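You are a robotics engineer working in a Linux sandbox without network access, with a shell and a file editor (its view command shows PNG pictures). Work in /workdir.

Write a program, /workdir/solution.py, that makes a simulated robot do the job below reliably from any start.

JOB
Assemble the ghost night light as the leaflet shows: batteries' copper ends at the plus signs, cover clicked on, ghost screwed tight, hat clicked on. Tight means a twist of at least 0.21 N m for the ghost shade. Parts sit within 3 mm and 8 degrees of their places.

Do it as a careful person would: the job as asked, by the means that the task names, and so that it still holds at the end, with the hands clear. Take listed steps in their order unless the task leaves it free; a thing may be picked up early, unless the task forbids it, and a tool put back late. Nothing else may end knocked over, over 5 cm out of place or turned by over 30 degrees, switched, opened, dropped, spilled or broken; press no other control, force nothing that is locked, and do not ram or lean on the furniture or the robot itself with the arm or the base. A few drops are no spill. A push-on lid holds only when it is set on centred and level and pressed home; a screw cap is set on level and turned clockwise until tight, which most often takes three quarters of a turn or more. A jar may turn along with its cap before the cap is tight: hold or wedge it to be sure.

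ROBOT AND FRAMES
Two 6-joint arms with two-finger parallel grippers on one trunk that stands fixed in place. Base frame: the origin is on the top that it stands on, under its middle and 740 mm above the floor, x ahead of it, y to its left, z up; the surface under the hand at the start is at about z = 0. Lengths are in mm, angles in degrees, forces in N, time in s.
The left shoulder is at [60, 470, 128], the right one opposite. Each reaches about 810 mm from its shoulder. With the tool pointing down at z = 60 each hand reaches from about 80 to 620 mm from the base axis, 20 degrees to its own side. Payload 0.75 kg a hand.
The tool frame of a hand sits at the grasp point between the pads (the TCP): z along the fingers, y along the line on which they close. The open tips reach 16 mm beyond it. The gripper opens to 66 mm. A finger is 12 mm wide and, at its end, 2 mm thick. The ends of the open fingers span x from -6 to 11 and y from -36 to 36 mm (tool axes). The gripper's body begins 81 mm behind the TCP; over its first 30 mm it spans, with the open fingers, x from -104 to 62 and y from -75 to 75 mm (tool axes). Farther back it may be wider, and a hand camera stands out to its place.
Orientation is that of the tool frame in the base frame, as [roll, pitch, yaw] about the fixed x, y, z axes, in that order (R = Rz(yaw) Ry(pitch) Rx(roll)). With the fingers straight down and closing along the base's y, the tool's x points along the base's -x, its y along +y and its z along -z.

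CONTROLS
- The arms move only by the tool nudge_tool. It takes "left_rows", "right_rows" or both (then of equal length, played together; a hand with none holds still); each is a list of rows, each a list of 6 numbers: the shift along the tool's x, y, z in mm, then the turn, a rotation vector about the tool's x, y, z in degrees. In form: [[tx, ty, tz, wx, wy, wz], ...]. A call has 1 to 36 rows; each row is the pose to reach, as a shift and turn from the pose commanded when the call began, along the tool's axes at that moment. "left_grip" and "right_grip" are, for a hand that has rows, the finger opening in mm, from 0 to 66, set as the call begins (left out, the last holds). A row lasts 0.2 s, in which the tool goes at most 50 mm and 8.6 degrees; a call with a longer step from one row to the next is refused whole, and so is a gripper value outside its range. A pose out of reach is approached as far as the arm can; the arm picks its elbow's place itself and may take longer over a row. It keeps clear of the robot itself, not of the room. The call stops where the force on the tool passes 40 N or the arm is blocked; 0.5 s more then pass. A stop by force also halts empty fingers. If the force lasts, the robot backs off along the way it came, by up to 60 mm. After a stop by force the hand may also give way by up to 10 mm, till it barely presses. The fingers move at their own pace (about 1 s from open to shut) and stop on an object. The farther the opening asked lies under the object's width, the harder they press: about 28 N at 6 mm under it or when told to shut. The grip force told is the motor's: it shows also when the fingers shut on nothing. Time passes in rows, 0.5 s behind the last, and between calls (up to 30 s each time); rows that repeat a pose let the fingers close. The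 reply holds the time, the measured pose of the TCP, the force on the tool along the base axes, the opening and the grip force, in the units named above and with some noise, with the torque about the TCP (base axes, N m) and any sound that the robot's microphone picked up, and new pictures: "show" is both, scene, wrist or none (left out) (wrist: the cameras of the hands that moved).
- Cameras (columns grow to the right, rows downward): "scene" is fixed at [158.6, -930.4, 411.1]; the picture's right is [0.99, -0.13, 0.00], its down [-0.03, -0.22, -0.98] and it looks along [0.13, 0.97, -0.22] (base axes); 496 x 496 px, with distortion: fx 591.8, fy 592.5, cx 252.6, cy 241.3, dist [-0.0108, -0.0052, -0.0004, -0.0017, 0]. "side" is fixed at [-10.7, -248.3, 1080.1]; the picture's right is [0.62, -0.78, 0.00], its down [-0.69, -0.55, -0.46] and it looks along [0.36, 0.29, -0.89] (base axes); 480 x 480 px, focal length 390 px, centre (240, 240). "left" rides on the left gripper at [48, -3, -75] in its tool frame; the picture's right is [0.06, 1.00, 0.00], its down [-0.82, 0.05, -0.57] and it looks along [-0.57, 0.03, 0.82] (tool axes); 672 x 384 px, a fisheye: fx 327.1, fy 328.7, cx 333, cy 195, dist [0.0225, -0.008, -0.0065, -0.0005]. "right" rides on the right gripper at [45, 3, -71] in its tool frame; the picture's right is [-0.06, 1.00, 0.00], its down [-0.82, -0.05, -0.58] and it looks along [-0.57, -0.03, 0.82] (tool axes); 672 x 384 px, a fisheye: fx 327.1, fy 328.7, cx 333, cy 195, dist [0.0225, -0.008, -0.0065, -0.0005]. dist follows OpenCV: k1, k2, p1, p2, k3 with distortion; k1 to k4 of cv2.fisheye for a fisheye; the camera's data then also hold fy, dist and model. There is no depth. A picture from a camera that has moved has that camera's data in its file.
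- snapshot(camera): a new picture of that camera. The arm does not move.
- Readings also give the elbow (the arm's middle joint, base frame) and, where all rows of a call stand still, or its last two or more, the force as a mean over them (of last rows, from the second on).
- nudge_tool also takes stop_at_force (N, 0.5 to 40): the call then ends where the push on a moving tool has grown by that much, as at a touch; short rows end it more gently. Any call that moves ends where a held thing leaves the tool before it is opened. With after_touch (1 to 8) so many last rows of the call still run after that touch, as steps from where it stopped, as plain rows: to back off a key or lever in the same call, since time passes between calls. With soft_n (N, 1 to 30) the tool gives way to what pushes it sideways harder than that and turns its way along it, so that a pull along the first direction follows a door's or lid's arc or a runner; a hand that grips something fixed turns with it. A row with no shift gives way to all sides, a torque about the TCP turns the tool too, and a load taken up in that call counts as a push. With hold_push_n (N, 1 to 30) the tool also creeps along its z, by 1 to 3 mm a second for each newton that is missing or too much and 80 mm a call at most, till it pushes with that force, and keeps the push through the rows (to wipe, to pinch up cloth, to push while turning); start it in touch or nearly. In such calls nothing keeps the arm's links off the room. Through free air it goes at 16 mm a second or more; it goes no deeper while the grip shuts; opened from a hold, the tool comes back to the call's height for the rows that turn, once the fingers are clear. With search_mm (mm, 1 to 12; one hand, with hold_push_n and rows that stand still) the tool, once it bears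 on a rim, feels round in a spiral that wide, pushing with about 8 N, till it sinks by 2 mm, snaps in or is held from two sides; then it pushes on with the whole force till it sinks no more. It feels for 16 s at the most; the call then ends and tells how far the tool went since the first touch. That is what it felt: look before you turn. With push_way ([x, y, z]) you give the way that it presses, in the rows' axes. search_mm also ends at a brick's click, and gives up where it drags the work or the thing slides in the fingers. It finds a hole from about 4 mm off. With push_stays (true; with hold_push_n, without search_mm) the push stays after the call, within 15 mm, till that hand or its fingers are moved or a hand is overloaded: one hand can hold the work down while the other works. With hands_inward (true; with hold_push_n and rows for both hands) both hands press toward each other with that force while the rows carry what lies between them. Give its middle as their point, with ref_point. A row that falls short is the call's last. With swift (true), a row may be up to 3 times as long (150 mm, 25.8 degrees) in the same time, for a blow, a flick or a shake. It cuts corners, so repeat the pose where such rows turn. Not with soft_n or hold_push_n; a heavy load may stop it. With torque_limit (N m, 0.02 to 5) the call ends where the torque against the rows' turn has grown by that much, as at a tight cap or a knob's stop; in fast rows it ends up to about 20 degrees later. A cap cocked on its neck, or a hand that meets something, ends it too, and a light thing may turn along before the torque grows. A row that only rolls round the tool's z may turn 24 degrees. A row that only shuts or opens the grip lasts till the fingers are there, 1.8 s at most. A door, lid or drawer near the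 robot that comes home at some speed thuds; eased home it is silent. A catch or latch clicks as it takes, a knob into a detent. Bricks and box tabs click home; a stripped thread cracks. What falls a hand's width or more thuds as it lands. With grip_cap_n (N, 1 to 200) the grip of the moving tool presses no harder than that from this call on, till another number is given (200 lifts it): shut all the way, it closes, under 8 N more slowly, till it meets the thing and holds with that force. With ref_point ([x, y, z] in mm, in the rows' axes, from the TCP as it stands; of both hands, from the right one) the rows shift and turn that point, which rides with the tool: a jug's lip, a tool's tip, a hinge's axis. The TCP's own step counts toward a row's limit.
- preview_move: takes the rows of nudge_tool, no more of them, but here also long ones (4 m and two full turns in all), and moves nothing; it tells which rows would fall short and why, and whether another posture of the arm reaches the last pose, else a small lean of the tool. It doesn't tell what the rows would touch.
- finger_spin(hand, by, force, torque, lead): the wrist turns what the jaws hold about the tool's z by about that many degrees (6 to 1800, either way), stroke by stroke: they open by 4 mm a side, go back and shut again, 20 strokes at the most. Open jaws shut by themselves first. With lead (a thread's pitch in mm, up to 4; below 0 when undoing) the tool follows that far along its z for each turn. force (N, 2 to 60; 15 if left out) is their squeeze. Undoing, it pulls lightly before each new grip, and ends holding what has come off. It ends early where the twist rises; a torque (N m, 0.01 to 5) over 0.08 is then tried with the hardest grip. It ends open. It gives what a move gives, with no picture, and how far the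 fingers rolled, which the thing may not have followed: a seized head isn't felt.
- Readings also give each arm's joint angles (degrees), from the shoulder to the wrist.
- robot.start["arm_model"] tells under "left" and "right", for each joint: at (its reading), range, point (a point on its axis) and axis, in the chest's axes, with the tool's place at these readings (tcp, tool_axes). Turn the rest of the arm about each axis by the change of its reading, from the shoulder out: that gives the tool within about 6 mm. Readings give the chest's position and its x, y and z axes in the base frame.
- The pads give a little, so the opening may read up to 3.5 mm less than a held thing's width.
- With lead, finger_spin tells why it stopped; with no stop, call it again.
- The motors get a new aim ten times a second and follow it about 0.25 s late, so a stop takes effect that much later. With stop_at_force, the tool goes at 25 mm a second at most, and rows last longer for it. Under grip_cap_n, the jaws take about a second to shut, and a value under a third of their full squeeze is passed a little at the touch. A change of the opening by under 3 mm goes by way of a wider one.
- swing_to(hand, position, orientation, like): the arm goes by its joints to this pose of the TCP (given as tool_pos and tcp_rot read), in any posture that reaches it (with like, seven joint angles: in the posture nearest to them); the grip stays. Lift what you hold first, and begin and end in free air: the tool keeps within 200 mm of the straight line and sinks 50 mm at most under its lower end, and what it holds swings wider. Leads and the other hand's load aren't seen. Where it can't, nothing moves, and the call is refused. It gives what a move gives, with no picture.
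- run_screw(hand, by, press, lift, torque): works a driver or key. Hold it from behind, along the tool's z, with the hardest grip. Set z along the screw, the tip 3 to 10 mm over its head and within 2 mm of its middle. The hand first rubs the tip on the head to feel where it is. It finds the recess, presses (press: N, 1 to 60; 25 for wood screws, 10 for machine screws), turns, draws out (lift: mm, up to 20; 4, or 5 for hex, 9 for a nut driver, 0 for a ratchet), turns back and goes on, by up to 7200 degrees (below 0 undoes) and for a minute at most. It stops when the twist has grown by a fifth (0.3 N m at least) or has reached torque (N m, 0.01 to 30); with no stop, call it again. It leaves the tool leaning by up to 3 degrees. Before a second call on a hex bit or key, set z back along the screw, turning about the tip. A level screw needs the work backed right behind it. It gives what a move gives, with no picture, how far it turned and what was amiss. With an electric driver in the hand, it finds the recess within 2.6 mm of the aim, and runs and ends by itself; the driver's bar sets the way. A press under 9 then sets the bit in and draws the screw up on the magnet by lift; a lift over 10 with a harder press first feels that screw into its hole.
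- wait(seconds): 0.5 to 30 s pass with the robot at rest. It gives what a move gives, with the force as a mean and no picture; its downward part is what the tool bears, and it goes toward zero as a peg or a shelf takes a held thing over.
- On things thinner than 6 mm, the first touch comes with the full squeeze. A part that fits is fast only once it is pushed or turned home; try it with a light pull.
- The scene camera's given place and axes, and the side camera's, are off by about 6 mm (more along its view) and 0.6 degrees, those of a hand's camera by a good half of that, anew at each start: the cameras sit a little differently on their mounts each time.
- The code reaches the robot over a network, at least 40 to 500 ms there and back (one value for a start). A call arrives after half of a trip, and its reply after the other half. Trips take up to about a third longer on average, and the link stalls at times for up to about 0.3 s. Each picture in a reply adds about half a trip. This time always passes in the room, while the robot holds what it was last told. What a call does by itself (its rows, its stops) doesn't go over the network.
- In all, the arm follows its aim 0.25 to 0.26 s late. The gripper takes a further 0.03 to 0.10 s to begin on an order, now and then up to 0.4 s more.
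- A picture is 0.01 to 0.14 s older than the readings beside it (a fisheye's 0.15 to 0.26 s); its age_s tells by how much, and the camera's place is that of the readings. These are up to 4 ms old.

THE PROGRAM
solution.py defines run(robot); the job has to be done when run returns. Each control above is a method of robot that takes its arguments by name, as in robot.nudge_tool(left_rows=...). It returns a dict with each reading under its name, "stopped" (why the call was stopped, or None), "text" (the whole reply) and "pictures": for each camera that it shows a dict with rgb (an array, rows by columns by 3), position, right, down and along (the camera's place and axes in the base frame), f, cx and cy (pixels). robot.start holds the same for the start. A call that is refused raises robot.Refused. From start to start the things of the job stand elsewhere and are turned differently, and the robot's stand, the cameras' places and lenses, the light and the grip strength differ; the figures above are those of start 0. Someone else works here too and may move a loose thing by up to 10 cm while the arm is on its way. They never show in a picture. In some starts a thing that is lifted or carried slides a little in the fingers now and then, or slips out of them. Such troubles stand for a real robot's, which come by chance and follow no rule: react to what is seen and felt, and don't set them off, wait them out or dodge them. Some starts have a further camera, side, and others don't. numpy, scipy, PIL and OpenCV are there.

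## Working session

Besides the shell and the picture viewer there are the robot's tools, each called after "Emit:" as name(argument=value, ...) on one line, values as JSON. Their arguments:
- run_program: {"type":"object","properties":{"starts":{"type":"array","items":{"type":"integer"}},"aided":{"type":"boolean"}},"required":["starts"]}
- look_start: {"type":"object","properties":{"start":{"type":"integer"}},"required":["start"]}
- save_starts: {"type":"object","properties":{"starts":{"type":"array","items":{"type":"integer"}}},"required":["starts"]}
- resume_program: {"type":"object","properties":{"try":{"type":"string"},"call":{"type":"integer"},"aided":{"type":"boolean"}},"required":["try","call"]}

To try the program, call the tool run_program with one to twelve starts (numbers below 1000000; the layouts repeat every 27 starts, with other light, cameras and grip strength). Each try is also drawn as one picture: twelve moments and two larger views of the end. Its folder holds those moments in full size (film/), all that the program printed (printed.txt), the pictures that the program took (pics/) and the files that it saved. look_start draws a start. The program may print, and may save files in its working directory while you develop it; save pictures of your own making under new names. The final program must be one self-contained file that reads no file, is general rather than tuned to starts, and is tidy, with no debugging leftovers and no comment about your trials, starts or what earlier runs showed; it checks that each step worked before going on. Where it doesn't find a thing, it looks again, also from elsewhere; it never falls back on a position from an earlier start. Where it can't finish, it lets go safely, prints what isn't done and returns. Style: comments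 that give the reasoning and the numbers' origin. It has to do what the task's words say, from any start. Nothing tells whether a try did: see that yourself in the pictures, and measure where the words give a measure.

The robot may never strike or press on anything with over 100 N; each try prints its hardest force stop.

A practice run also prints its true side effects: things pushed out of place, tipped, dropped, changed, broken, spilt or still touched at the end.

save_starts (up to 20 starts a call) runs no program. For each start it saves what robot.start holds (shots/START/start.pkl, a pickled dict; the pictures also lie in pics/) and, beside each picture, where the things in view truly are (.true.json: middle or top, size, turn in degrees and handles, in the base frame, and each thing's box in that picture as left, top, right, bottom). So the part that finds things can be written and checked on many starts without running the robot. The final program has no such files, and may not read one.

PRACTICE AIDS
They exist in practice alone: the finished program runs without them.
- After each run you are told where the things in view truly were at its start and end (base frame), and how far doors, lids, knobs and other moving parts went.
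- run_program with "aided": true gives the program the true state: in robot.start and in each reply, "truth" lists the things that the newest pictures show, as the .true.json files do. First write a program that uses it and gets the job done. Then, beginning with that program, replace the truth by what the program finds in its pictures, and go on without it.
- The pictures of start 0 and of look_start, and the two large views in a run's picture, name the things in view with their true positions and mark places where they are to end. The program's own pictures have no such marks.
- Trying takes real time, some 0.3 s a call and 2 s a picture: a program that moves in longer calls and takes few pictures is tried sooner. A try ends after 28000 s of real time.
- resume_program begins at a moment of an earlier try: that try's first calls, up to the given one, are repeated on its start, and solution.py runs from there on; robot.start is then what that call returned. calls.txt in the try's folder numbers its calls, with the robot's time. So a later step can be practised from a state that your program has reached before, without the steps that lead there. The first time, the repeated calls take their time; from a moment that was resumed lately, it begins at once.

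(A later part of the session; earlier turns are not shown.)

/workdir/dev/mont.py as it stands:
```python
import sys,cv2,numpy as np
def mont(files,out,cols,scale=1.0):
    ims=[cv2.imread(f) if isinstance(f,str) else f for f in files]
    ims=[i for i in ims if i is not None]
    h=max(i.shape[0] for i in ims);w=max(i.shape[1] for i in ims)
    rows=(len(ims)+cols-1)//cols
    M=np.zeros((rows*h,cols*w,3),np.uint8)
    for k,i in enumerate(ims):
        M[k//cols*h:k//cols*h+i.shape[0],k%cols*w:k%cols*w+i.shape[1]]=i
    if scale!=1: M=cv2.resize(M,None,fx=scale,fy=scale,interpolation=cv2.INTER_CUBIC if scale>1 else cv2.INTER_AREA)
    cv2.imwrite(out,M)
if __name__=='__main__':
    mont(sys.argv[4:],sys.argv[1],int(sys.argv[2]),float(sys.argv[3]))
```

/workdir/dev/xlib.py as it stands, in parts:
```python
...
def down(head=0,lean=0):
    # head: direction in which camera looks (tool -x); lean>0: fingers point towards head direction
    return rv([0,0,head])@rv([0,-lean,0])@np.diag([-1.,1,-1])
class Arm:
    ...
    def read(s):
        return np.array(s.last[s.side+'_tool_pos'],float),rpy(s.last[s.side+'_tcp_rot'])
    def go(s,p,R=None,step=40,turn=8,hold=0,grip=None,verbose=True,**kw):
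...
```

Emit:
run_program(starts=[0], aided=true)

```text
start 0: the program ran to its end; ended at 40 s after 20 calls; force stops 0; side effects: none; picture: runs/004_start0/film.png
truly, at the start (base frame, mm): green battery middle [469.0, 272.0, 7.0], turned 41.0 degrees; green battery middle [185.0, 245.0, 7.0], turned -142.0 degrees; bulb cover middle [315.0, 408.0, 11.0], turned 116.0 degrees; ghost shade middle [331.0, 64.0, 48.0], turned -1.0 degrees; witch hat middle [188.0, 18.0, 23.0], turned -145.0 degrees; eyeball stopper middle [211.0, -309.0, 25.0], turned -90.0 degrees; potion stand middle [316.0, -247.0, 10.0], turned -90.0 degrees; leaflet middle [595.0, -247.0, 133.0], turned -90.0 degrees; pumpkin stopper middle [211.0, -265.0, 26.0], turned -90.0 degrees; night light base middle [311.0, 233.0, 15.0], turned -90.0 degrees; leaflet middle [619.0, 257.0, 133.0], turned -89.0 degrees; oval potion bottle middle [211.0, -162.0, 35.0], turned -110.0 degrees; round potion bottle middle [366.0, -82.0, 35.0], turned -70.0 degrees
truly, at the end (base frame, mm): green battery middle [469.0, 272.0, 7.0], turned 41.0 degrees; green battery middle [185.0, 245.0, 7.0], turned -142.0 degrees; bulb cover middle [282.0, 473.0, 11.0], turned 116.0 degrees; ghost shade middle [331.0, 64.0, 48.0], turned -1.0 degrees; witch hat middle [188.0, 18.0, 23.0], turned -145.0 degrees; night light base middle [311.0, 233.0, 15.0], turned -90.0 degrees; eyeball stopper middle [211.0, -309.0, 25.0], turned -90.0 degrees; potion stand middle [316.0, -247.0, 10.0], turned -90.0 degrees; leaflet middle [595.0, -247.0, 133.0], turned -90.0 degrees; pumpkin stopper middle [211.0, -265.0, 26.0], turned -90.0 degrees; square potion bottle middle [291.0, -42.0, 35.0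], turned -115.0 degrees; six-sided potion bottle middle [211.0, -87.0, 35.0], turned -75.0 degrees; oval potion bottle middle [211.0, -162.0, 35.0], turned -110.0 degrees; round potion bottle middle [366.0, -82.0, 35.0], turned -70.0 degrees; leaflet middle [619.0, 257.0, 133.0], turned -89.0 degrees
aken', 'truth', 'pictures'])
{'stopped': None, 'text': 'left hand would fall short: row 1 (row 1: the arm is stretched; short by 163.0 mm and 0.0 degrees; no clear posture reaches the last pose from here)', 'left hand would fall short': 'row 1 (row 1: the arm is stretched; short by 163.0 mm and 0.0 degrees; no clear posture reaches the last pose from here)', 'truth': [{'name': 'green battery', 'centre': [469.0, 272.0, 7.0], 'size': [50.0, 14.0, 15.0], 'yaw': 41.0, 'tilt': 0, 'foot_top_z': [0.0, 15.0]}, {'name': 'green battery', 'centre': [185.0, 245.0, 7.0], 'size': [50.0, 14.0, 15.0], 'yaw': -142.0, 'tilt': 0, 'foot_top_z': [0.0, 15.0]}, {'name': 'bulb cover', 'centre': [282.0, 473.0, 11.0], 'size': [88.0, 88.0, 22.0], 'yaw': 116.0, 'tilt': 0, 'foot_top_z': [0.0, 22.0]}, {'name': 'ghost shade', 'centre': [331.0, 64.0, 48.0], 'size': [61.0, 61.0, 96.0], 'yaw': -1.0, 'tilt': 0, 'foot_top_z': [0.0, 96.0]}, {'name': 'witch hat', 'centre': [188.0, 18.0, 23.0], 'size': [52.0, 52.0, 46.0], 'yaw': -145.0, 'tilt': 0, 'foot_top_z': [0.0, 46.0]}, {'name': 'night light base', 'centre': [311.0, 233.0, 15.0], 'size': [88.0, 88.0, 30.0], 'yaw': -90.0, 'tilt': 0, 'foot_top_z': [0.0, 30.0]}, {'name': 'eyeball stopper', 'centre': [211.0, -309.0, 25.0], 'size': [23.0, 23.0, 39.0], 'yaw': -90.0, 'tilt': 0, 'foot_top_z': [5.0, 44.0]}, {'name': 'potion stand', 'centre': [316.0, -247.0, 10.0], 'size': [228.0, 66.0, 20.0], 'yaw': -90.0, 'tilt': 0, 'foot_top_z': [0.0, 20.0]}, {'name': 'leaflet', 'centre':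 [595.0, -247.0, 133.0], 'size': [420.0, 193.0, 265.0], 'yaw': -90.0, 'tilt': 0, 'foot_top_z': [0.0, 265.0]}, {'name': 'pumpkin stopper', 'centre': [211.0, -265.0, 26.0], 'size': [25.0, 25.0, 42.0], 'yaw': -90.0, 'tilt': 0, 'foot_top_z': [5.0, 47.0]}, {'name': 'square potion bottle', 'centre': [291.0, -42.0, 35.0], 'size': [30.0, 30.0, 70.0], 'yaw': -115.0, 'tilt': 0, 'foot_top_z': [0.0, 70.0]}, {'name': 'six-sided potion bottle', 'centre': [211.0, -87.0, 35.0], 'size': [37.0, 32.0, 70.0], 'yaw': -75.0, 'tilt': 0, 'foot_top_z': [0.0, 70.0]}, {'name': 'oval potion bottle', 'centre': [211.0, -162.0, 35.0], 'size': [38.0, 25.0, 70.0], 'yaw': -110.0, 'tilt': 0, 'foot_top_z': [0.0, 70.0]}, {'name': 'round potion bottle', 'centre': [366.0, -82.0, 35.0], 'size': [32.0, 32.0, 70.0], 'yaw': -70.0, 'tilt': 0, 'foot_top_z': [0.0, 70.0]}, {'name': 'leaflet', 'centre': [619.0, 257.0, 133.0], 'size': [420.0, 193.0, 265.0], 'yaw': -89.0, 'tilt': 0, 'foot_top_z': [0.0, 265.0]}], 'pictures': {}}
```

```bash
cd /workdir; ls runs/004_start0 runs/004_start0/pics; cut -c1-260 runs/004_start0/printed.txt; head -5 runs/004_start0/calls.txt | cut -c1-200; python3 dev/mont.py /tmp/m.png 2 1.4 $(ls runs/004_start0/pics/*_left.png | sed -n 2,7p)
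```

```text
runs/004_start0:
calls.txt
film
film.png
log.pkl
pics
printed.txt
solution.py

runs/004_start0/pics:
000_left.json
000_left.png
000_right.json
000_right.png
000_scene.json
000_scene.png
000_side.json
000_side.png
001_left.json
001_left.png
002_left.json
002_left.png
003_left.json
003_left.png
005_left.json
005_left.png
006_left.json
006_left.png
007_left.json
007_left.png
009_left.json
009_left.png
010_left.json
010_left.png
013_left.json
013_left.png
015_left.json
015_left.png
017_left.json
017_left.png
020_left.json
020_left.png
022_left.json
022_left.png
024_left.json
024_left.png
025_left.json
025_left.png
['Refused', 'start']
[{'name': 'green battery', 'centre': [469.0, 272.0, 7.0], 'size': [50.0, 14.0, 15.0], 'yaw': 41.0, 'tilt': 0, 'foot_top_z': [0.0, 15.0]}, {'name': 'green battery', 'centre': [185.0, 245.0, 7.0], 'size': [50.0, 14.0, 15.0], 'yaw': -142.0, 'tilt': 0, 'foot_top_z
t2.2 cmd [400. 257. 230.] err [-1.9  1.5  5.2] [ 0.1 -0.4  0.2] F [-0.7, 0.5, 6.7] M [0.27, 0.37, 0.15] g 66.0 0.0 None
time: 2.2
left_tool_pos: [398.1, 258.5, 235.2]
left_tcp_rot: [179.9, 30.4, -179.9]
left_ft_force: [-0.7, 0.5, 6.7]
left_mean force: [0.12, -0.24, 5.89]
left_moment: [0.27, 0.37, 0.15]
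left_grip_width: 66.0
left_gripper_force: 0.0
left_joint angles: [41.8, -7.6, 0.0, 102.6, -22.2, 63.4, 48.1]
left_elbow: [74.0, 456.9, 433.0]
right_tool_pos: [396.2, -469.7, 204.9]
right_tcp_rot: [-179.9, -0.5, -179.8]
right_ft_force: [0.1, 0.0, 1.1]
right_mean force: [0.07, -0.37, 1.01]
right_moment: [0.08, 0.18, 0.02]
right_grip_width: 66.0
right_gripper_force: 0.0
right_joint angles: [0.1, -3.9, 0.0, 99.0, -0.1, 85.4, -0.2]
right_elbow: [98.9, -470.0, 431.1]
left joints allow a turn about the tool's z of: [220.0, -120.0]
chest position: [0.1, 0.0, 128.2]
chest axes: [[1.0, 0.0, 0.0], [0.0, 1.0, 0.0], [0.0, 0.0, 1.0]]
dict_keys(['stopped', 'text', 'time', 'left_tool_pos', 'left_tcp_rot', 'left_ft_force', 'left_mean force', 'left_moment', 'left_grip_width', 'left_gripper_force', 'left_joint angles', 'left_elbow', 'right_tool_pos', 'right_tcp_rot', 'right_ft_force', 'right_me
t4.0 cmd [500. 330. 200.] err [-3.5 -1.4  0.4] [ 0.4 -0.1  0.3] F [-13.2, 4.1, -4.3] M [0.04, -0.05, 0.03] g 66.0 0.1 None
t5.8 cmd [500. 190. 200.] err [-0.5  1.4 -1.4] [ 0.5 -0.2  0. ] F [-13.4, 11.5, -6.2] M [-0.31, -0.24, -0.14] g 66.0 0.1 None
t8.1 cmd [311. 233. 160.] err [ 3.4 -0.8 -9.5] [ 1.2  0.6 -0.1] F [12.5, -8.8, -1.5] M [-0.16, -0.44, 0.11] g 66.0 0.1 None
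t9.7 cmd [311. 233.  70.] err [1.4 1.4 3.3] [ 0.2 -0.6 -0.2] F [0.9, -1.3, 7.1] M [0.3, 0.31, -0.09] g 66.0 0.0 None
t11.3 cmd [290. 233.  55.] err [ 0.   3.4 -7.1] [1.7 0.8 0.1] F [10.2, -9.9, -3.1] M [0.25, 0.34, 0.02] g 66.0 0.1 None
t14.8 cmd [311. 253.  55.] err [-1.7  2.2 -6.8] [1.2 0.6 0.1] F [-1.3, -0.6, -7.2] M [-0.28, -0.18, 0.09] g 66.0 0.0 None
t20.4 cmd [311. 213.  55.] err [0.9 3.1 0.1] [ 0.5 -0.6 -0. ] F [-7.4, 9.2, -0.1] M [-0.32, -0.2, -0.02] g 66.0 0.0 None
t23.4 cmd [311. 213. 100.] err [ -0.8   2.9 -13.2] [1.9 1.  0.7] F [1.7, -0.3, -9.2] M [-0.34, -0.32, 0.03] g 66.0 0.1 None
t25.6 cmd [290. 408.  60.] err [-2.5 -0.2 -1.9] [0.6 0.7 0.2] F [12.6, -4.2, -1.8] M [0.22, 0.38, 0.01] g 66.0 0.1 None
t27.6 cmd [270. 408.  40.] err [1.8 1.5 0.7] [ 0.5 -0.2  0.3] F [8.0, -4.4, 0.7] M [0.28, 0.1, 0.27] g 66.0 0.0 None
t29.2 cmd [270. 408. 150.] err [-1.3  0.6 -0.3] [ 0.1 -0.9  0.2] F [-8.5, 1.6, -5.8] M [-0.02, -0.26, 0.01] g 66.0 0.1 None
t31.8 cmd [290. 130. 130.] err [-0.8  3.6 -1.5] [ 0.7 -0.4  0.3] F [-7.3, 12.0, -2.3] M [0.03, 0.15, 0.05] g 66.0 0.3 None
t33.1 cmd [180. 100. 130.] err [  1.9   1.4 -10.4] [ 2.1 -0.2  0. ] F [4.5, -15.8, 1.0] M [0.39, 0.19, -0.01] g 66.0 0.0 None
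t34.8 cmd [170.  70.  50.] err [4.2 0.8 1.4] [ 0.3 -0.7  0.5] F [0.5, -1.3, 6.5] M [0.43, 0.04, 0.15] g 66.0 0.0 None
t36.3 cmd [170.  70. 130.] err [-1.3  3.4 -2.7] [ 0.  -0.9 -0. ] F [-3.5, 11.6, -2.4] M [-0.21, -0.15, 0.05] g 66.0 0.0 None
t38.5 cmd [165. 265.  50.] err [ 0.4  1.3 -3.9] [ 1.4 -0.1 -0.2] F [5.4, -10.6, -1.7] M [0.39, 0.22, 0.02] g 66.0 0.1 None
t40.1 cmd [165. 265. 150.] err [ 1.2  1.7 -8.2] [ 1.6 -0.2  0.1] F [1.0, -3.8, -9.4] M [-0.35, -0.29, -0.02] g 66.0 0.0 None
dict_keys(['stopped', 'text', 'taken', 'truth', 'pictures'])
{'stopped': None, 'text': 'left hand would fall short: row 1 (row 1: the arm is stretched; short by 163.0 mm and 0.0 degrees; no clear posture reaches the last pose from here)', 'left hand would fall short': 'row 1 (row 1: the arm is stretched; short by 163.0 
1 2.2 s nudge_tool
2 4.0 s nudge_tool
3 5.8 s nudge_tool
4 8.1 s nudge_tool
5 9.7 s nudge_tool
```

View /tmp/m.png

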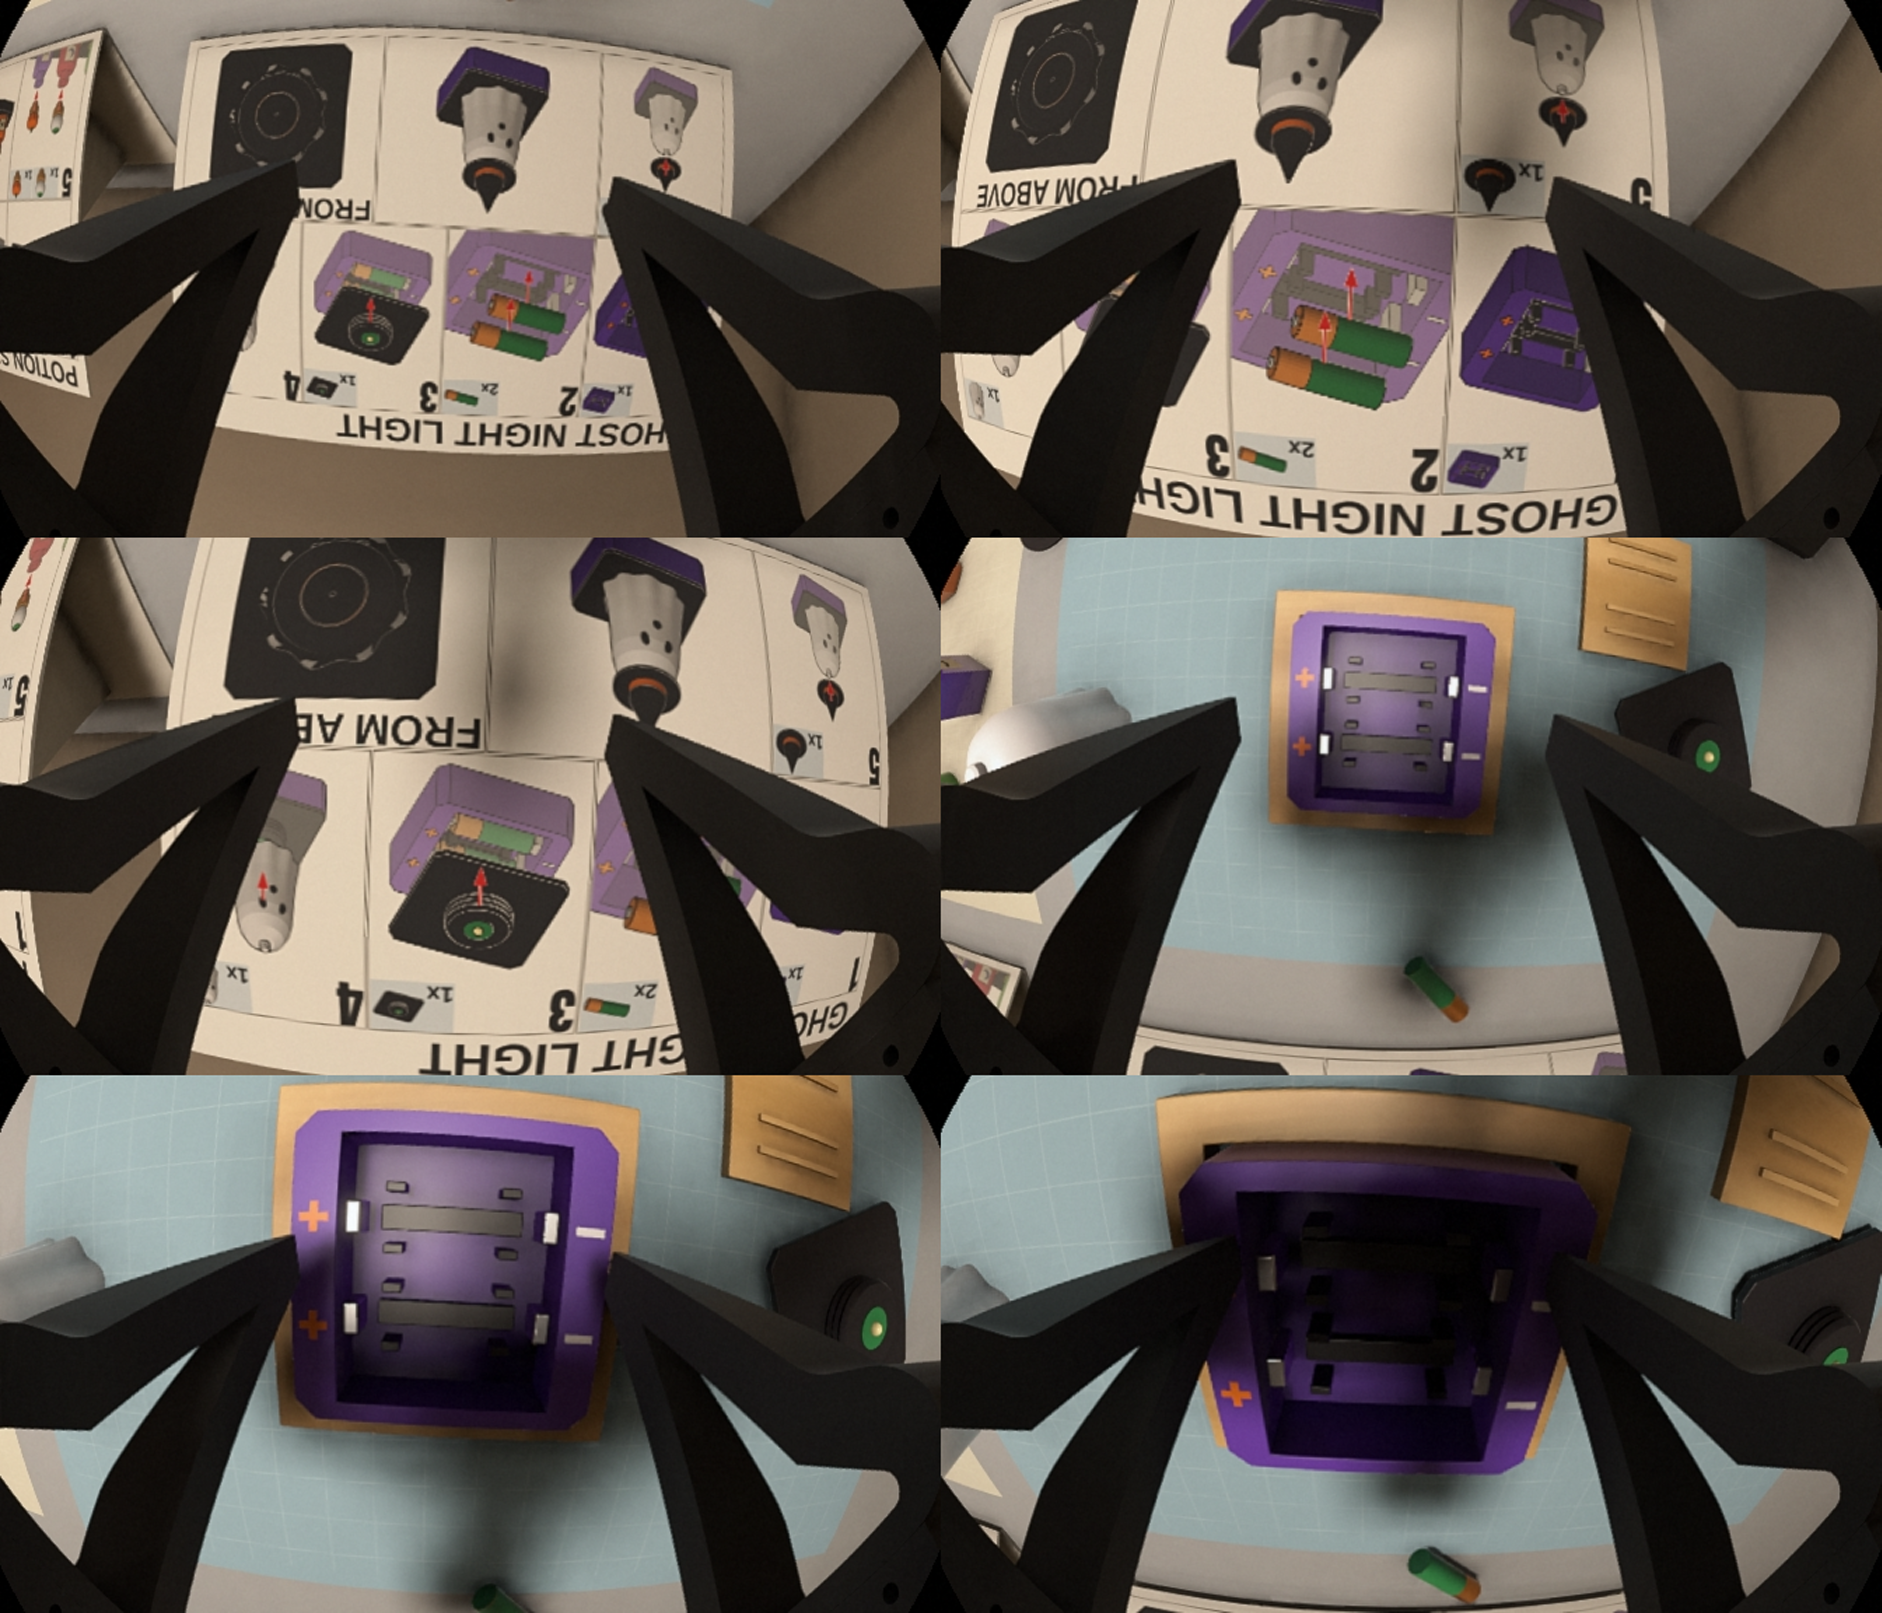

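```bash
cd /workdir; python3 dev/mont.py /tmp/m.png 2 1.2 $(ls runs/004_start0/pics/*_left.png | sed -n 8,15p)
```

```text
(no output)
```

View /tmp/m.png

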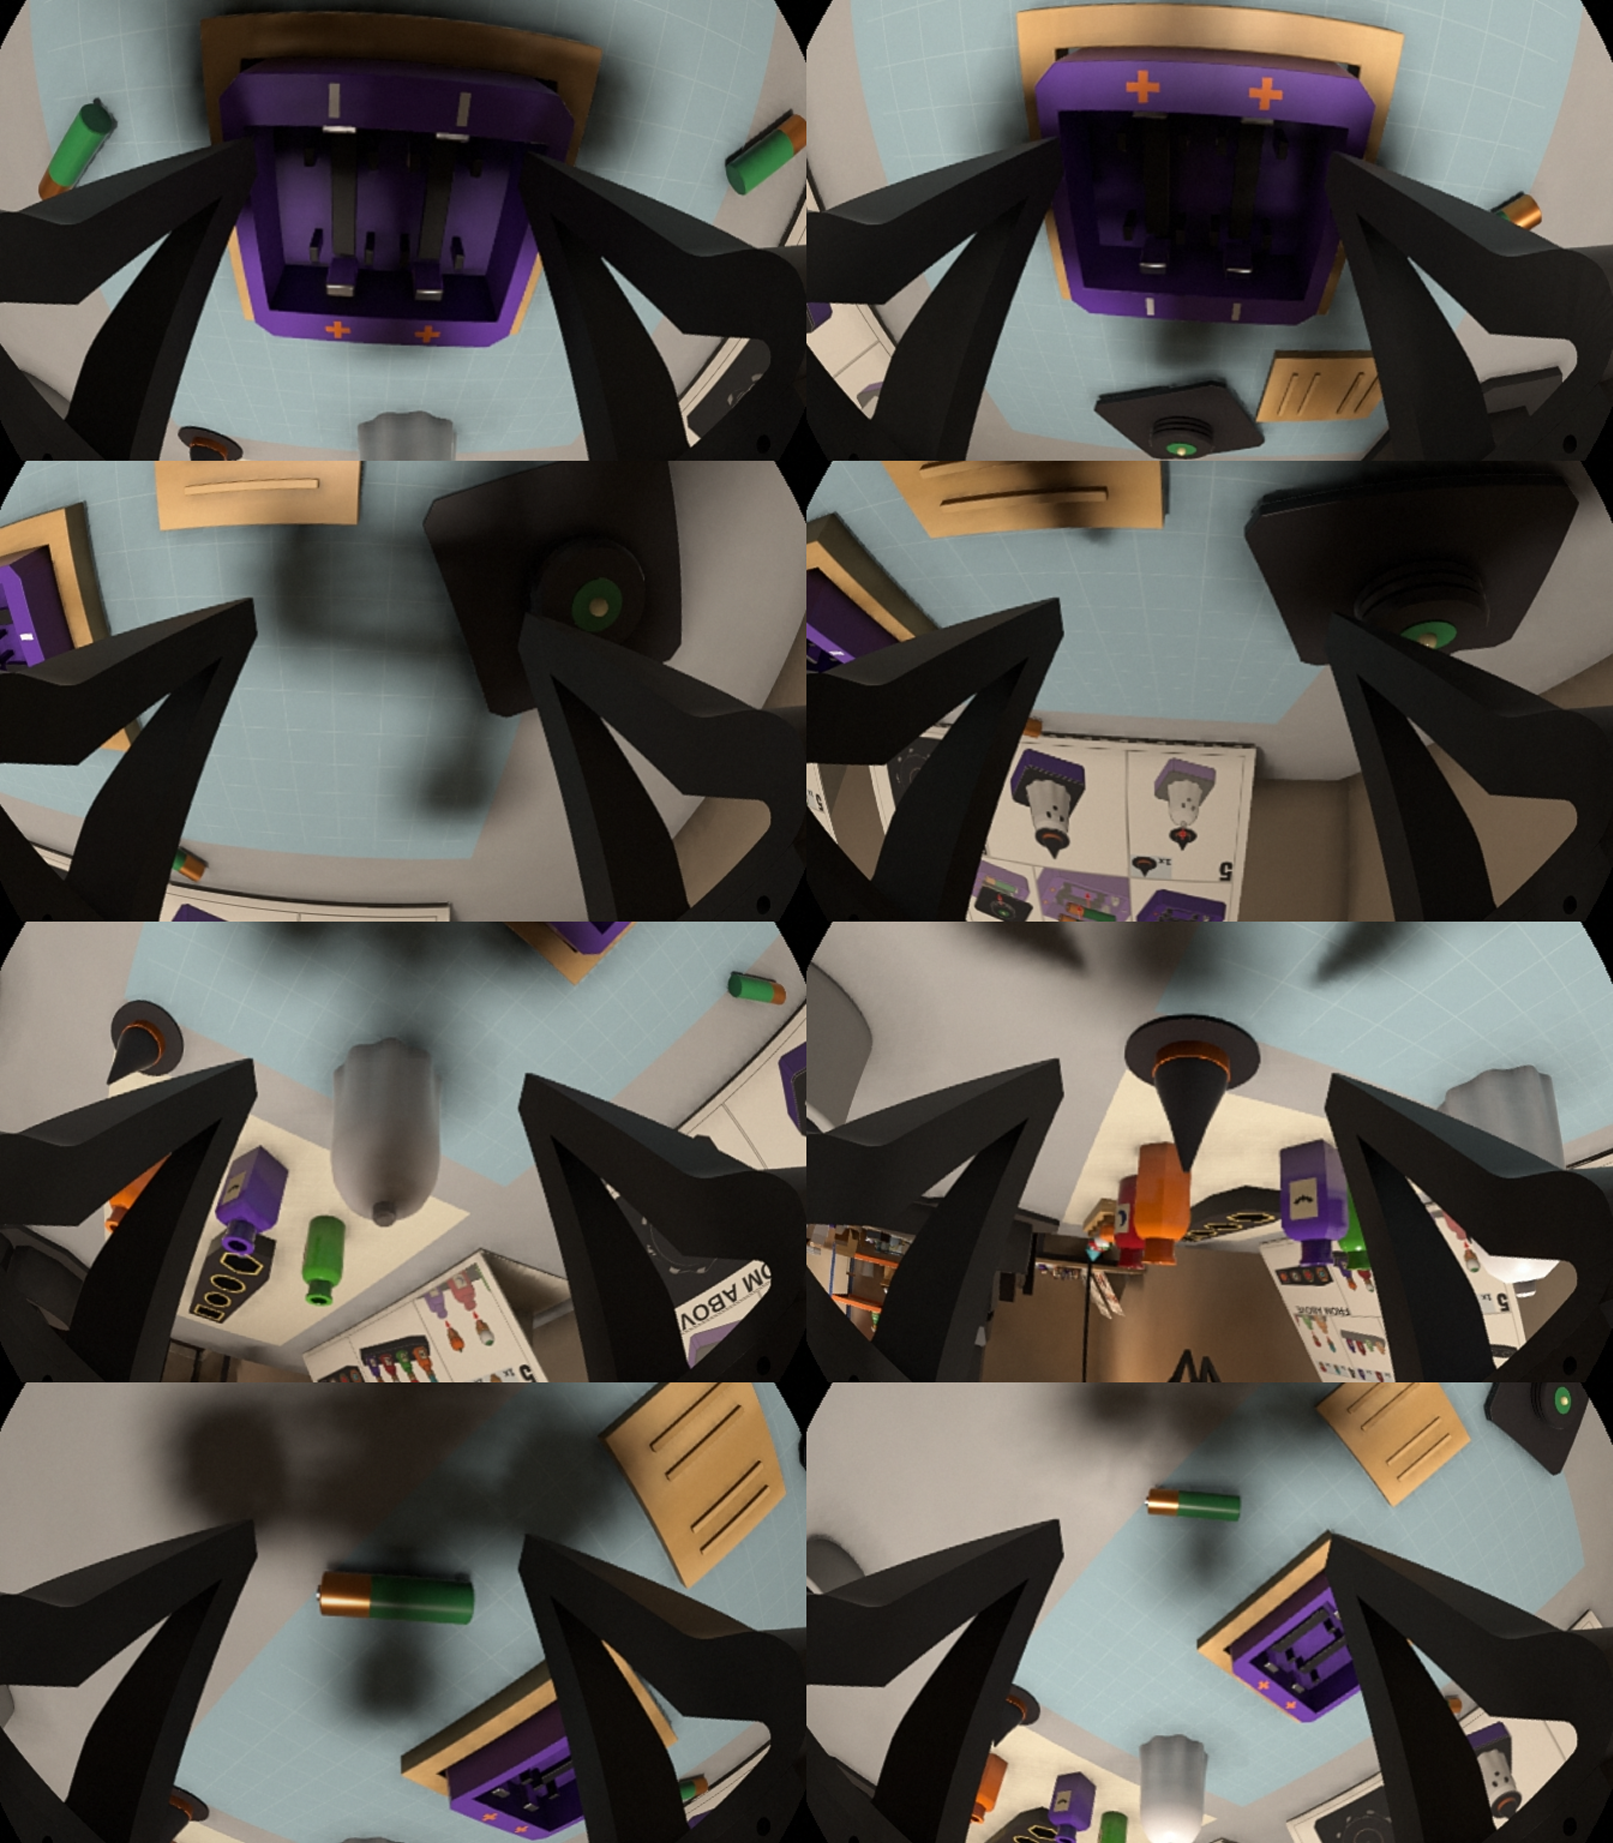

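```bash
cd /workdir; cat > dev/cam.py <<'E'
import numpy as np, cv2, json, glob, pickle
from scipy.spatial.transform import Rotation as Rot
from scipy.optimize import least_squares
np.set_printoptions(precision=2,suppress=True,linewidth=170)
def rpy(a): return Rot.from_euler('xyz',a,degrees=True).as_matrix()
def rv(v): return Rot.from_rotvec(v,degrees=True).as_matrix()
def torv(R): return Rot.from_matrix(R).as_rotvec(degrees=True)
def pose(p,R=None):
    T=np.eye(4);T[:3,3]=p
    if R is not None:T[:3,:3]=R
    return T
inv=np.linalg.inv
def ap(T,P): return np.asarray(P,float)@T[:3,:3].T+T[:3,3]
def d6(x): return pose(x[:3],rv(x[3:6]))
def to6(T): return np.r_[T[:3,3],torv(T[:3,:3])]
class Pic:
    def __init__(s,f):
        s.file=f;s.d=d=json.load(open(f[:-4]+'.json'));s.bgr=cv2.imread(f)
        R=np.array([d['right'],d['down'],d['along']]).T
        s.T=pose(d['position'],Rot.from_matrix(R).as_matrix())
        s.f=np.array([d['f'],d.get('fy',d['f'])]);s.c=np.array([d['cx'],d['cy']]);s.k=d.get('dist')
    def pr(s,P):
        r=np.hypot(P[...,0],P[...,1])+1e-9;t=np.arctan2(r,P[...,2]);t2=t*t;k=s.k
        td=t*(1+t2*(k[0]+t2*(k[1]+t2*(k[2]+t2*k[3]))))
        return P[...,:2]*(td/r)[...,None]*s.f+s.c
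    def ray(s,uv):
        m=(np.asarray(uv,float)-s.c)/s.f;td=np.linalg.norm(m,axis=-1)+1e-12;t=td.copy();k=s.k
        for _ in range(8):
            t2=t*t;t=td/(1+t2*(k[0]+t2*(k[1]+t2*(k[2]+t2*k[3]))))
        return np.concatenate([m*(np.sin(t)/td)[...,None],np.cos(t)[...,None]],-1)
    def proj(s,P,T=None): return s.pr(ap(inv(s.T if T is None else T),P))
    def hit(s,uv,z,T=None):
        T=s.T if T is None else T
        d=s.ray(uv)@T[:3,:3].T
        return T[:3,3]+d*((z-T[2,3])/d[...,2])[...,None]
    def top(s,x0,x1,y0,y1,z,res,T=None):
        X,Y=np.meshgrid(np.arange(x0,x1,res),np.arange(y0,y1,res),indexing='ij')
        uv=s.proj(np.stack([X,Y,0*X+z],-1),T).astype(np.float32)
        return cv2.remap(s.bgr,uv[...,0],uv[...,1],cv2.INTER_CUBIC)
def gam(im,g=0.55): return (255*(im/255.)**g).astype(np.uint8)
def crop(im,x0,y0,x1,y1,k,grid=20):
    c=cv2.resize(im[y0:y1,x0:x1],None,fx=k,fy=k,interpolation=cv2.INTER_CUBIC)
    if grid:
        for x in range(-(-x0//grid)*grid,x1,grid):
            X=int((x-x0+.5)*k);cv2.line(c,(X,0),(X,8),(0,255,255),1);cv2.putText(c,str(x),(X-12,20),0,.4,(0,255,255),1)
        for y in range(-(-y0//grid)*grid,y1,grid):
            Y=int((y-y0+.5)*k);cv2.line(c,(0,Y),(8,Y),(0,255,255),1);cv2.putText(c,str(y),(10,Y+4),0,.4,(0,255,255),1)
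    return c
E
cat > /tmp/a.py <<'E'
import sys;sys.path.insert(0,'/workdir/dev')
from cam import *
from mont import mont
fs=sorted(glob.glob('runs/004_start0/pics/*_left.png'))
p=Pic(fs[5])
# rim outer corner picks (montage scale 1.4, row offset 1075)
uv=(np.array([[317,1111],[296,1130],[597,1126],[619,1151],[590,1411],[569,1429],[316,1417],[295,1397]])-[0,1076])/1.4
def model(c): 
    a=44;b=44-c
    return np.array([[-a,-b],[-b,-a],[-a,b],[-b,a],[b,a],[a,b],[a,-b],[b,-a]])
def res(x): return (p.proj(np.c_[model(x[6])+[311,233],np.full(8,30)],p.T@d6(x))-uv).ravel()
r=least_squares(res,np.r_[np.zeros(6),6]);print(r.x,r.fun)
T=p.T@d6(r.x)
a=p.top(311-64,311+64,233-64,233+64,30,1/7,T)
for k in range(-60,61,10):
    X=int((k+64)*7);cv2.line(a,(X,0),(X,10),(0,0,255));cv2.putText(a,str(k),(X-10,22),0,.4,(0,0,255));cv2.line(a,(0,X),(10,X),(0,0,255));cv2.putText(a,str(k),(12,X+4),0,.4,(0,0,255))
q=Pic(fs[7])
mont([gam(a,.7),crop(gam(q.bgr,.45),190,40,490,310,3.2)],'/tmp/m.png',2)
E
python3 /tmp/a.py
```

```text
[ 0.5   4.51  8.95  0.4   0.47 -0.28  5.98] [ 0.86 -1.09 -0.04  0.96  0.93 -0.25 -1.   -0.97 -0.43  0.32 -0.86  0.13 -0.08  0.4   0.64  0.49]
```

View /tmp/m.png

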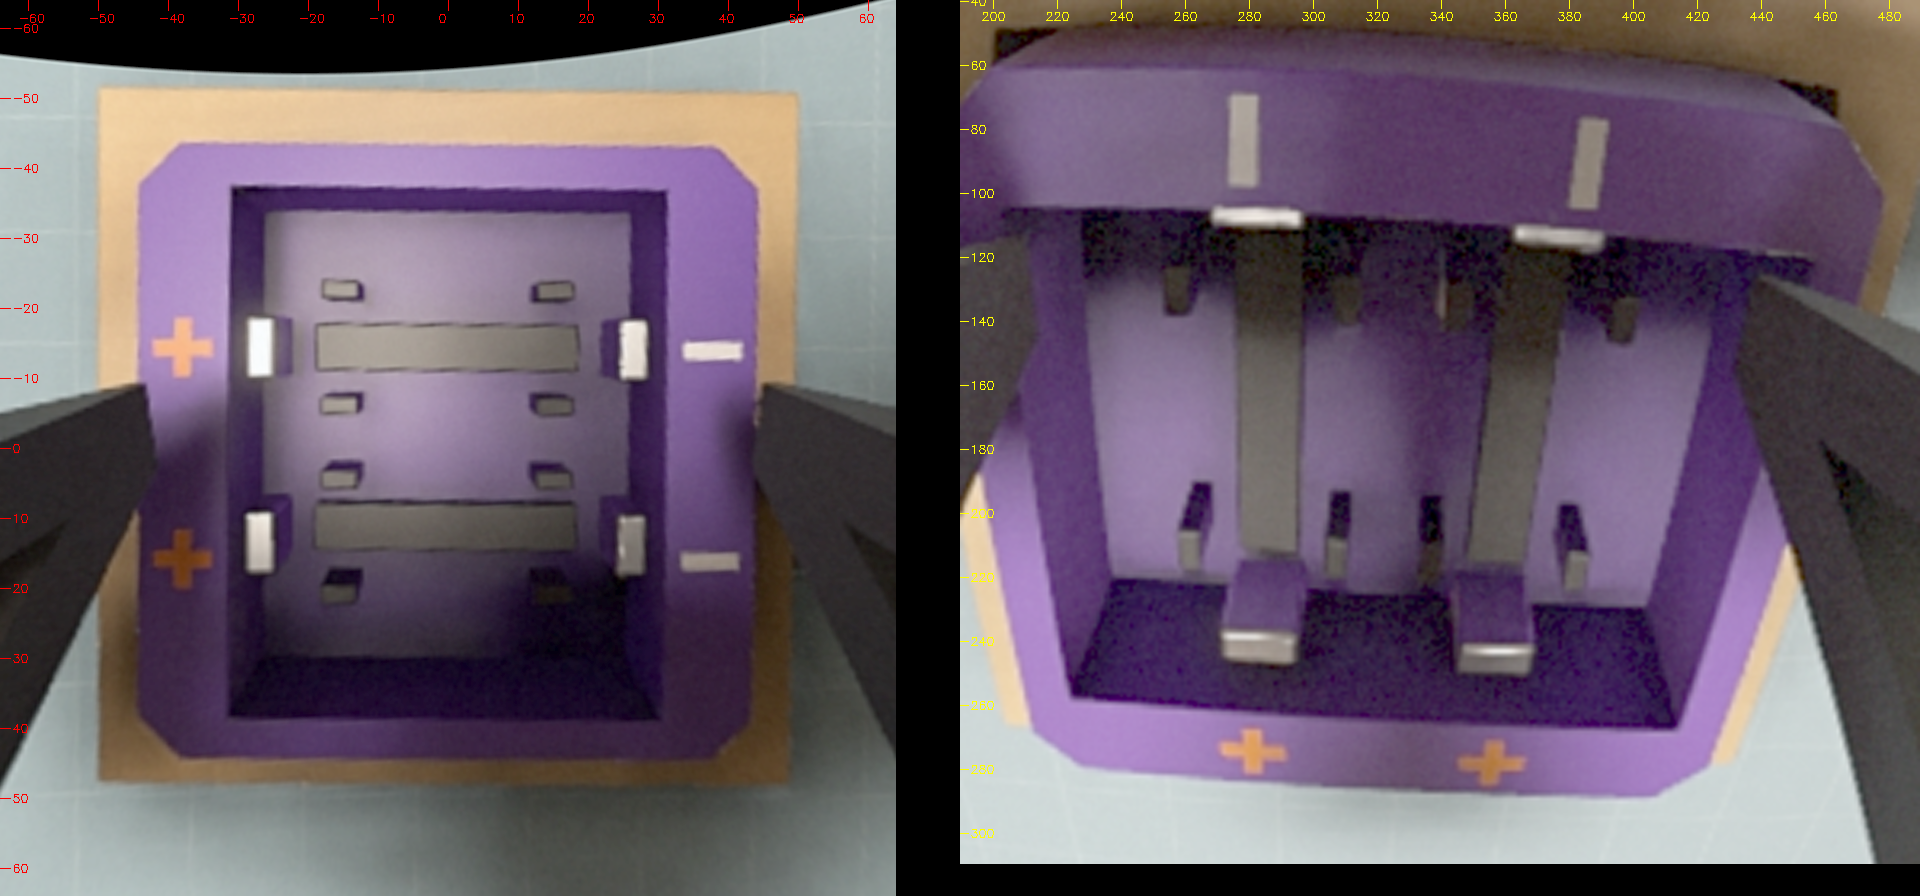

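```bash
cd /workdir; cat > dev/kin.py <<'E'
UPPER,FORE,HAND,BEND=306.,300.,200.,11.23
def Rx(a): return rv([a,0,0])
def Ry(a): return rv([0,a,0])
def Rz(a): return rv([0,0,a])
def fk(q,sg=1):
    # q: 6 joints; sg=1 left, -1 right
    R=Rz(-sg*q[0])@Ry(q[1]);p=np.array([60,470.*sg,128])+R@Ry(BEND)@[0,0,UPPER]
    R=R@Ry(q[2]);p=p+R@[0,0,FORE]
    R=R@Rz(-sg*q[3])@Ry(q[4])@Rz(-sg*q[5])
    return p+R@[0,0,HAND],R
def ik(p,R,sg=1):
    w=np.asarray(p,float)-R[:,2]*HAND-[60,470.*sg,128]
    a=np.degrees(np.arctan2(w[1],w[0]));r=np.hypot(w[0],w[1]);d=np.linalg.norm(w)
    if d>UPPER+FORE:return None
    up=np.degrees(np.arctan2(r,w[2])-np.arccos((UPPER**2+d*d-FORE**2)/(2*UPPER*d)))
    el=180-np.degrees(np.arccos((UPPER**2+FORE**2-d*d)/(2*UPPER*FORE)))
    q1=up-BEND;q2=el+BEND
    W=(Rz(a)@Ry(q1+q2)).T@R
    e=Rot.from_matrix(W).as_euler('ZYZ',degrees=True)
    return np.array([-sg*a,q1,q2,-sg*e[0],e[1],-sg*e[2]])
LO=np.array([-175,-104,2,-175,-105,-175]);HI=np.array([175,70,178,175,126,175])
def okq(q,m=3): return q is not None and (q>LO+m).all() and (q<HI-m).all() and q[2]>25
E
cat > /tmp/a.py <<'E'
import sys;sys.path.insert(0,'/workdir/dev')
from cam import *
exec(open('dev/kin.py').read())
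L=pickle.load(open('runs/004_start0/log.pkl','rb'))
prev=None
for l in L:
    r=l['r'];q=np.delete(r['left_joint angles'],2);p,R=fk(q)
    qi=ik(r['left_tool_pos'],rpy(r['left_tcp_rot']));qc=ik(l['p'],l['R'])
    print(q,qi-q,'| meas-cmd',qi-qc,'' if prev is None else np.sign(qc-prev).astype(int));prev=qc
r=L[0]['r'];print(ik(r['right_tool_pos'],rpy(r['right_tcp_rot']),-1),r['right_joint angles'])
E
python3 /tmp/a.py
```

```text
[ 41.8  -7.6 102.6 -22.2  63.4  48.1] [ 0.03 -0.07 -0.02 -0.11 -0.    0.1 ] | meas-cmd [ 0.24 -0.63 -0.19 -0.38  0.69  0.19] 
[ 22.1   4.4  93.5 -11.2  59.3  26. ] [ 0.02  0.   -0.01  0.01 -0.01  0.09] | meas-cmd [ 0.62 -0.46  0.55 -0.8   0.14  1.08] [-1  1 -1  1 -1 -1]
[ 38.3  18.6  74.1 -16.9  68.3  41.9] [ 0.02 -0.05  0.03  0.01 -0.11 -0.01] | meas-cmd [ 0.09 -0.17  0.58 -0.56 -0.24  0.22] [ 1  1 -1 -1  1  1]
[36.6 10.7 93.7 11.3 93.1 35.6] [ 0.07 -0.01 -0.07 -0.1  -0.02  0.12] | meas-cmd [ 0.1   1.78 -0.43 -0.58 -0.17  0.16] [-1 -1  1  1  1 -1]
[ 36.6  14.5 103.7  11.5  78.   32.4] [-0.04 -0.06  0.07 -0.02 -0.05  0.02] | meas-cmd [-0.02 -0.49 -0.13 -0.56  0.23  0.13] [ 0  1  1  1 -1 -1]
[ 45.8   5.7 119.5  -0.6  56.5  46.2] [ 0.02 -0.04  0.05 -0.13  0.06  0.12] | meas-cmd [-0.04  1.42 -0.24 -0.73  0.6   0.46] [ 1 -1  1 -1 -1  1]
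[ 41.1   5.5 119.6  -0.7  56.1 -48.4] [-0.04  0.02  0.06  0.09 -0.04 -0.09] | meas-cmd [ 0.21  1.03  0.21 -0.61  0.01  0.67] [-1  1 -1  0  1 -1]
[ 45.6   8.7 113.8  -0.8  57.5 135.1] [ 0.06 -0.05 -0.06 -0.12  0.04  0.05] | meas-cmd [-0.02 -0.31  0.42 -0.92 -0.18  0.48] [ 1  1 -1  1  1  1]
[ 45.7   6.8 109.4  -0.6  65.9  46.7] [ 0.07 -0.03  0.   -0.04 -0.01  0.03] | meas-cmd [ 0.09  1.85  0.35 -0.64 -0.13  1.05] [ 0 -1 -1 -1  1 -1]
[ 15.7 -12.  137.9  -0.5  54.9  16.1] [-0.08 -0.03  0.02  0.03  0.04 -0.01] | meas-cmd [ 0.53  0.37  0.09 -0.47  0.38  1.  ] [-1 -1  1  0 -1 -1]
[ 33.  -29.  164.9 -54.9  23.2  80.6] [-0.04 -0.15  0.04  0.07  0.03 -0.07] | meas-cmd [-0.09  0.31 -0.25 -0.87  0.47  0.75] [ 1 -1  1 -1 -1  1]
[ 16.7 -25.6 130.1  -0.3  74.7  16.9] [ 0.02  0.01 -0.08 -0.07  0.04  0.12] | meas-cmd [ 0.27 -0.87  0.72 -0.37 -0.67  0.57] [-1  1 -1  1  1 -1]
[ 55.7   5.8 102.7   0.   62.   -4. ] [ 0.04 -0.11  0.08 -0.03 -0.1   0.01] | meas-cmd [ 0.2  -0.32  0.68 -0.9  -0.02  0.81] [ 1  1 -1  1 -1 -1]
[ 72.3   3.9 106.8  -1.4  61.4   2.8] [ 0.03 -0.07  0.05  0.02 -0.13  0.07] | meas-cmd [ 0.1   1.65 -0.18 -0.94  0.47  0.46] [ 1 -1  1 -1 -1  1]
[ 76.1   4.8 128.8 -20.4  12.5  24.9] [ 0.06 -0.06  0.04 -0.36  0.05  0.47] | meas-cmd [-0.22 -0.1  -0.28 -2.56  0.76  2.29] [ 1  1  1 -1 -1  1]
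[ 75.6   6.3 102.4  -2.1  61.3   6.2] [-0.02 -0.11  0.05 -0.02 -0.1   0.11] | meas-cmd [ 0.53 -0.61  1.39 -1.13 -0.98  0.88] [-1  1 -1  1  1 -1]
[ 63.3 -11.3 140.1  -1.   52.4  13.7] [-0.01  0.02 -0.02  0.06  0.01 -0.03] | meas-cmd [ 0.41  1.2  -0.21 -0.94  0.22  0.79] [-1 -1  1  1 -1  1]
[ 63.2 -21.2 128.2  -1.   74.4  13.5] [ 0.02  0.02 -0.03  0.05 -0.05  0.07] | meas-cmd [ 0.34  1.23  0.66 -0.95 -0.54  0.69] [ 0 -1 -1 -1  1  1]
[ 0.11 -3.88 98.97 -0.1  85.41 -0.08] [0.1, -3.9, 0.0, 99.0, -0.1, 85.4, -0.2]
```

```bash
cd /workdir; cat > dev/x2.py <<'E'
def run(robot):
    A=Arm(robot,'left')
    T={t['name']:t for t in robot.start['truth']}
    B=np.array(T['night light base']['centre'])
    rng=np.random.default_rng(int(abs(robot.start['left_tool_pos'][0]*10)))
    A.go([B[0]-10,B[1]+60,170],down(0,-10),hold=1,show='wrist')
    for g in (45,30,15,0,66):
        A.go(A.p,A.R,hold=5,grip=g,show='wrist')
    n=0
    while n<36:
        head=rng.uniform(-170,100);lean=rng.choice([0,0,-20,-30,10])
        R=rv(rng.normal(0,4,3))@down(head,lean)
        z=rng.uniform(140,270) if lean<0 else rng.uniform(140,170)
        aim=B+np.r_[rng.normal(0,35,2),0]
        view=R@np.array([-0.38,rng.uniform(-.45,.45),0.92])
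        c=aim-view*(z+75-15)/-view[2]
        p=c-R@[48,-3,-75]
        if p[2]<138 or p[0]>450 or p[0]<150 or p[1]<40: continue
        w=torv(A.R.T@R)
        if np.linalg.norm(w)>130:continue
        if not all(okq(ik(A.p+(p-A.p)*k,A.R@rv(w*k)),6) for k in np.linspace(.1,1,10)):continue
        A.go(p,R,hold=2,show='wrist',verbose=False);n+=1
    pickle.dump(A.log,open('log.pkl','wb'))
E
cat dev/xlib.py dev/kin.py dev/x2.py > solution.py
```

```text
(no output)
```

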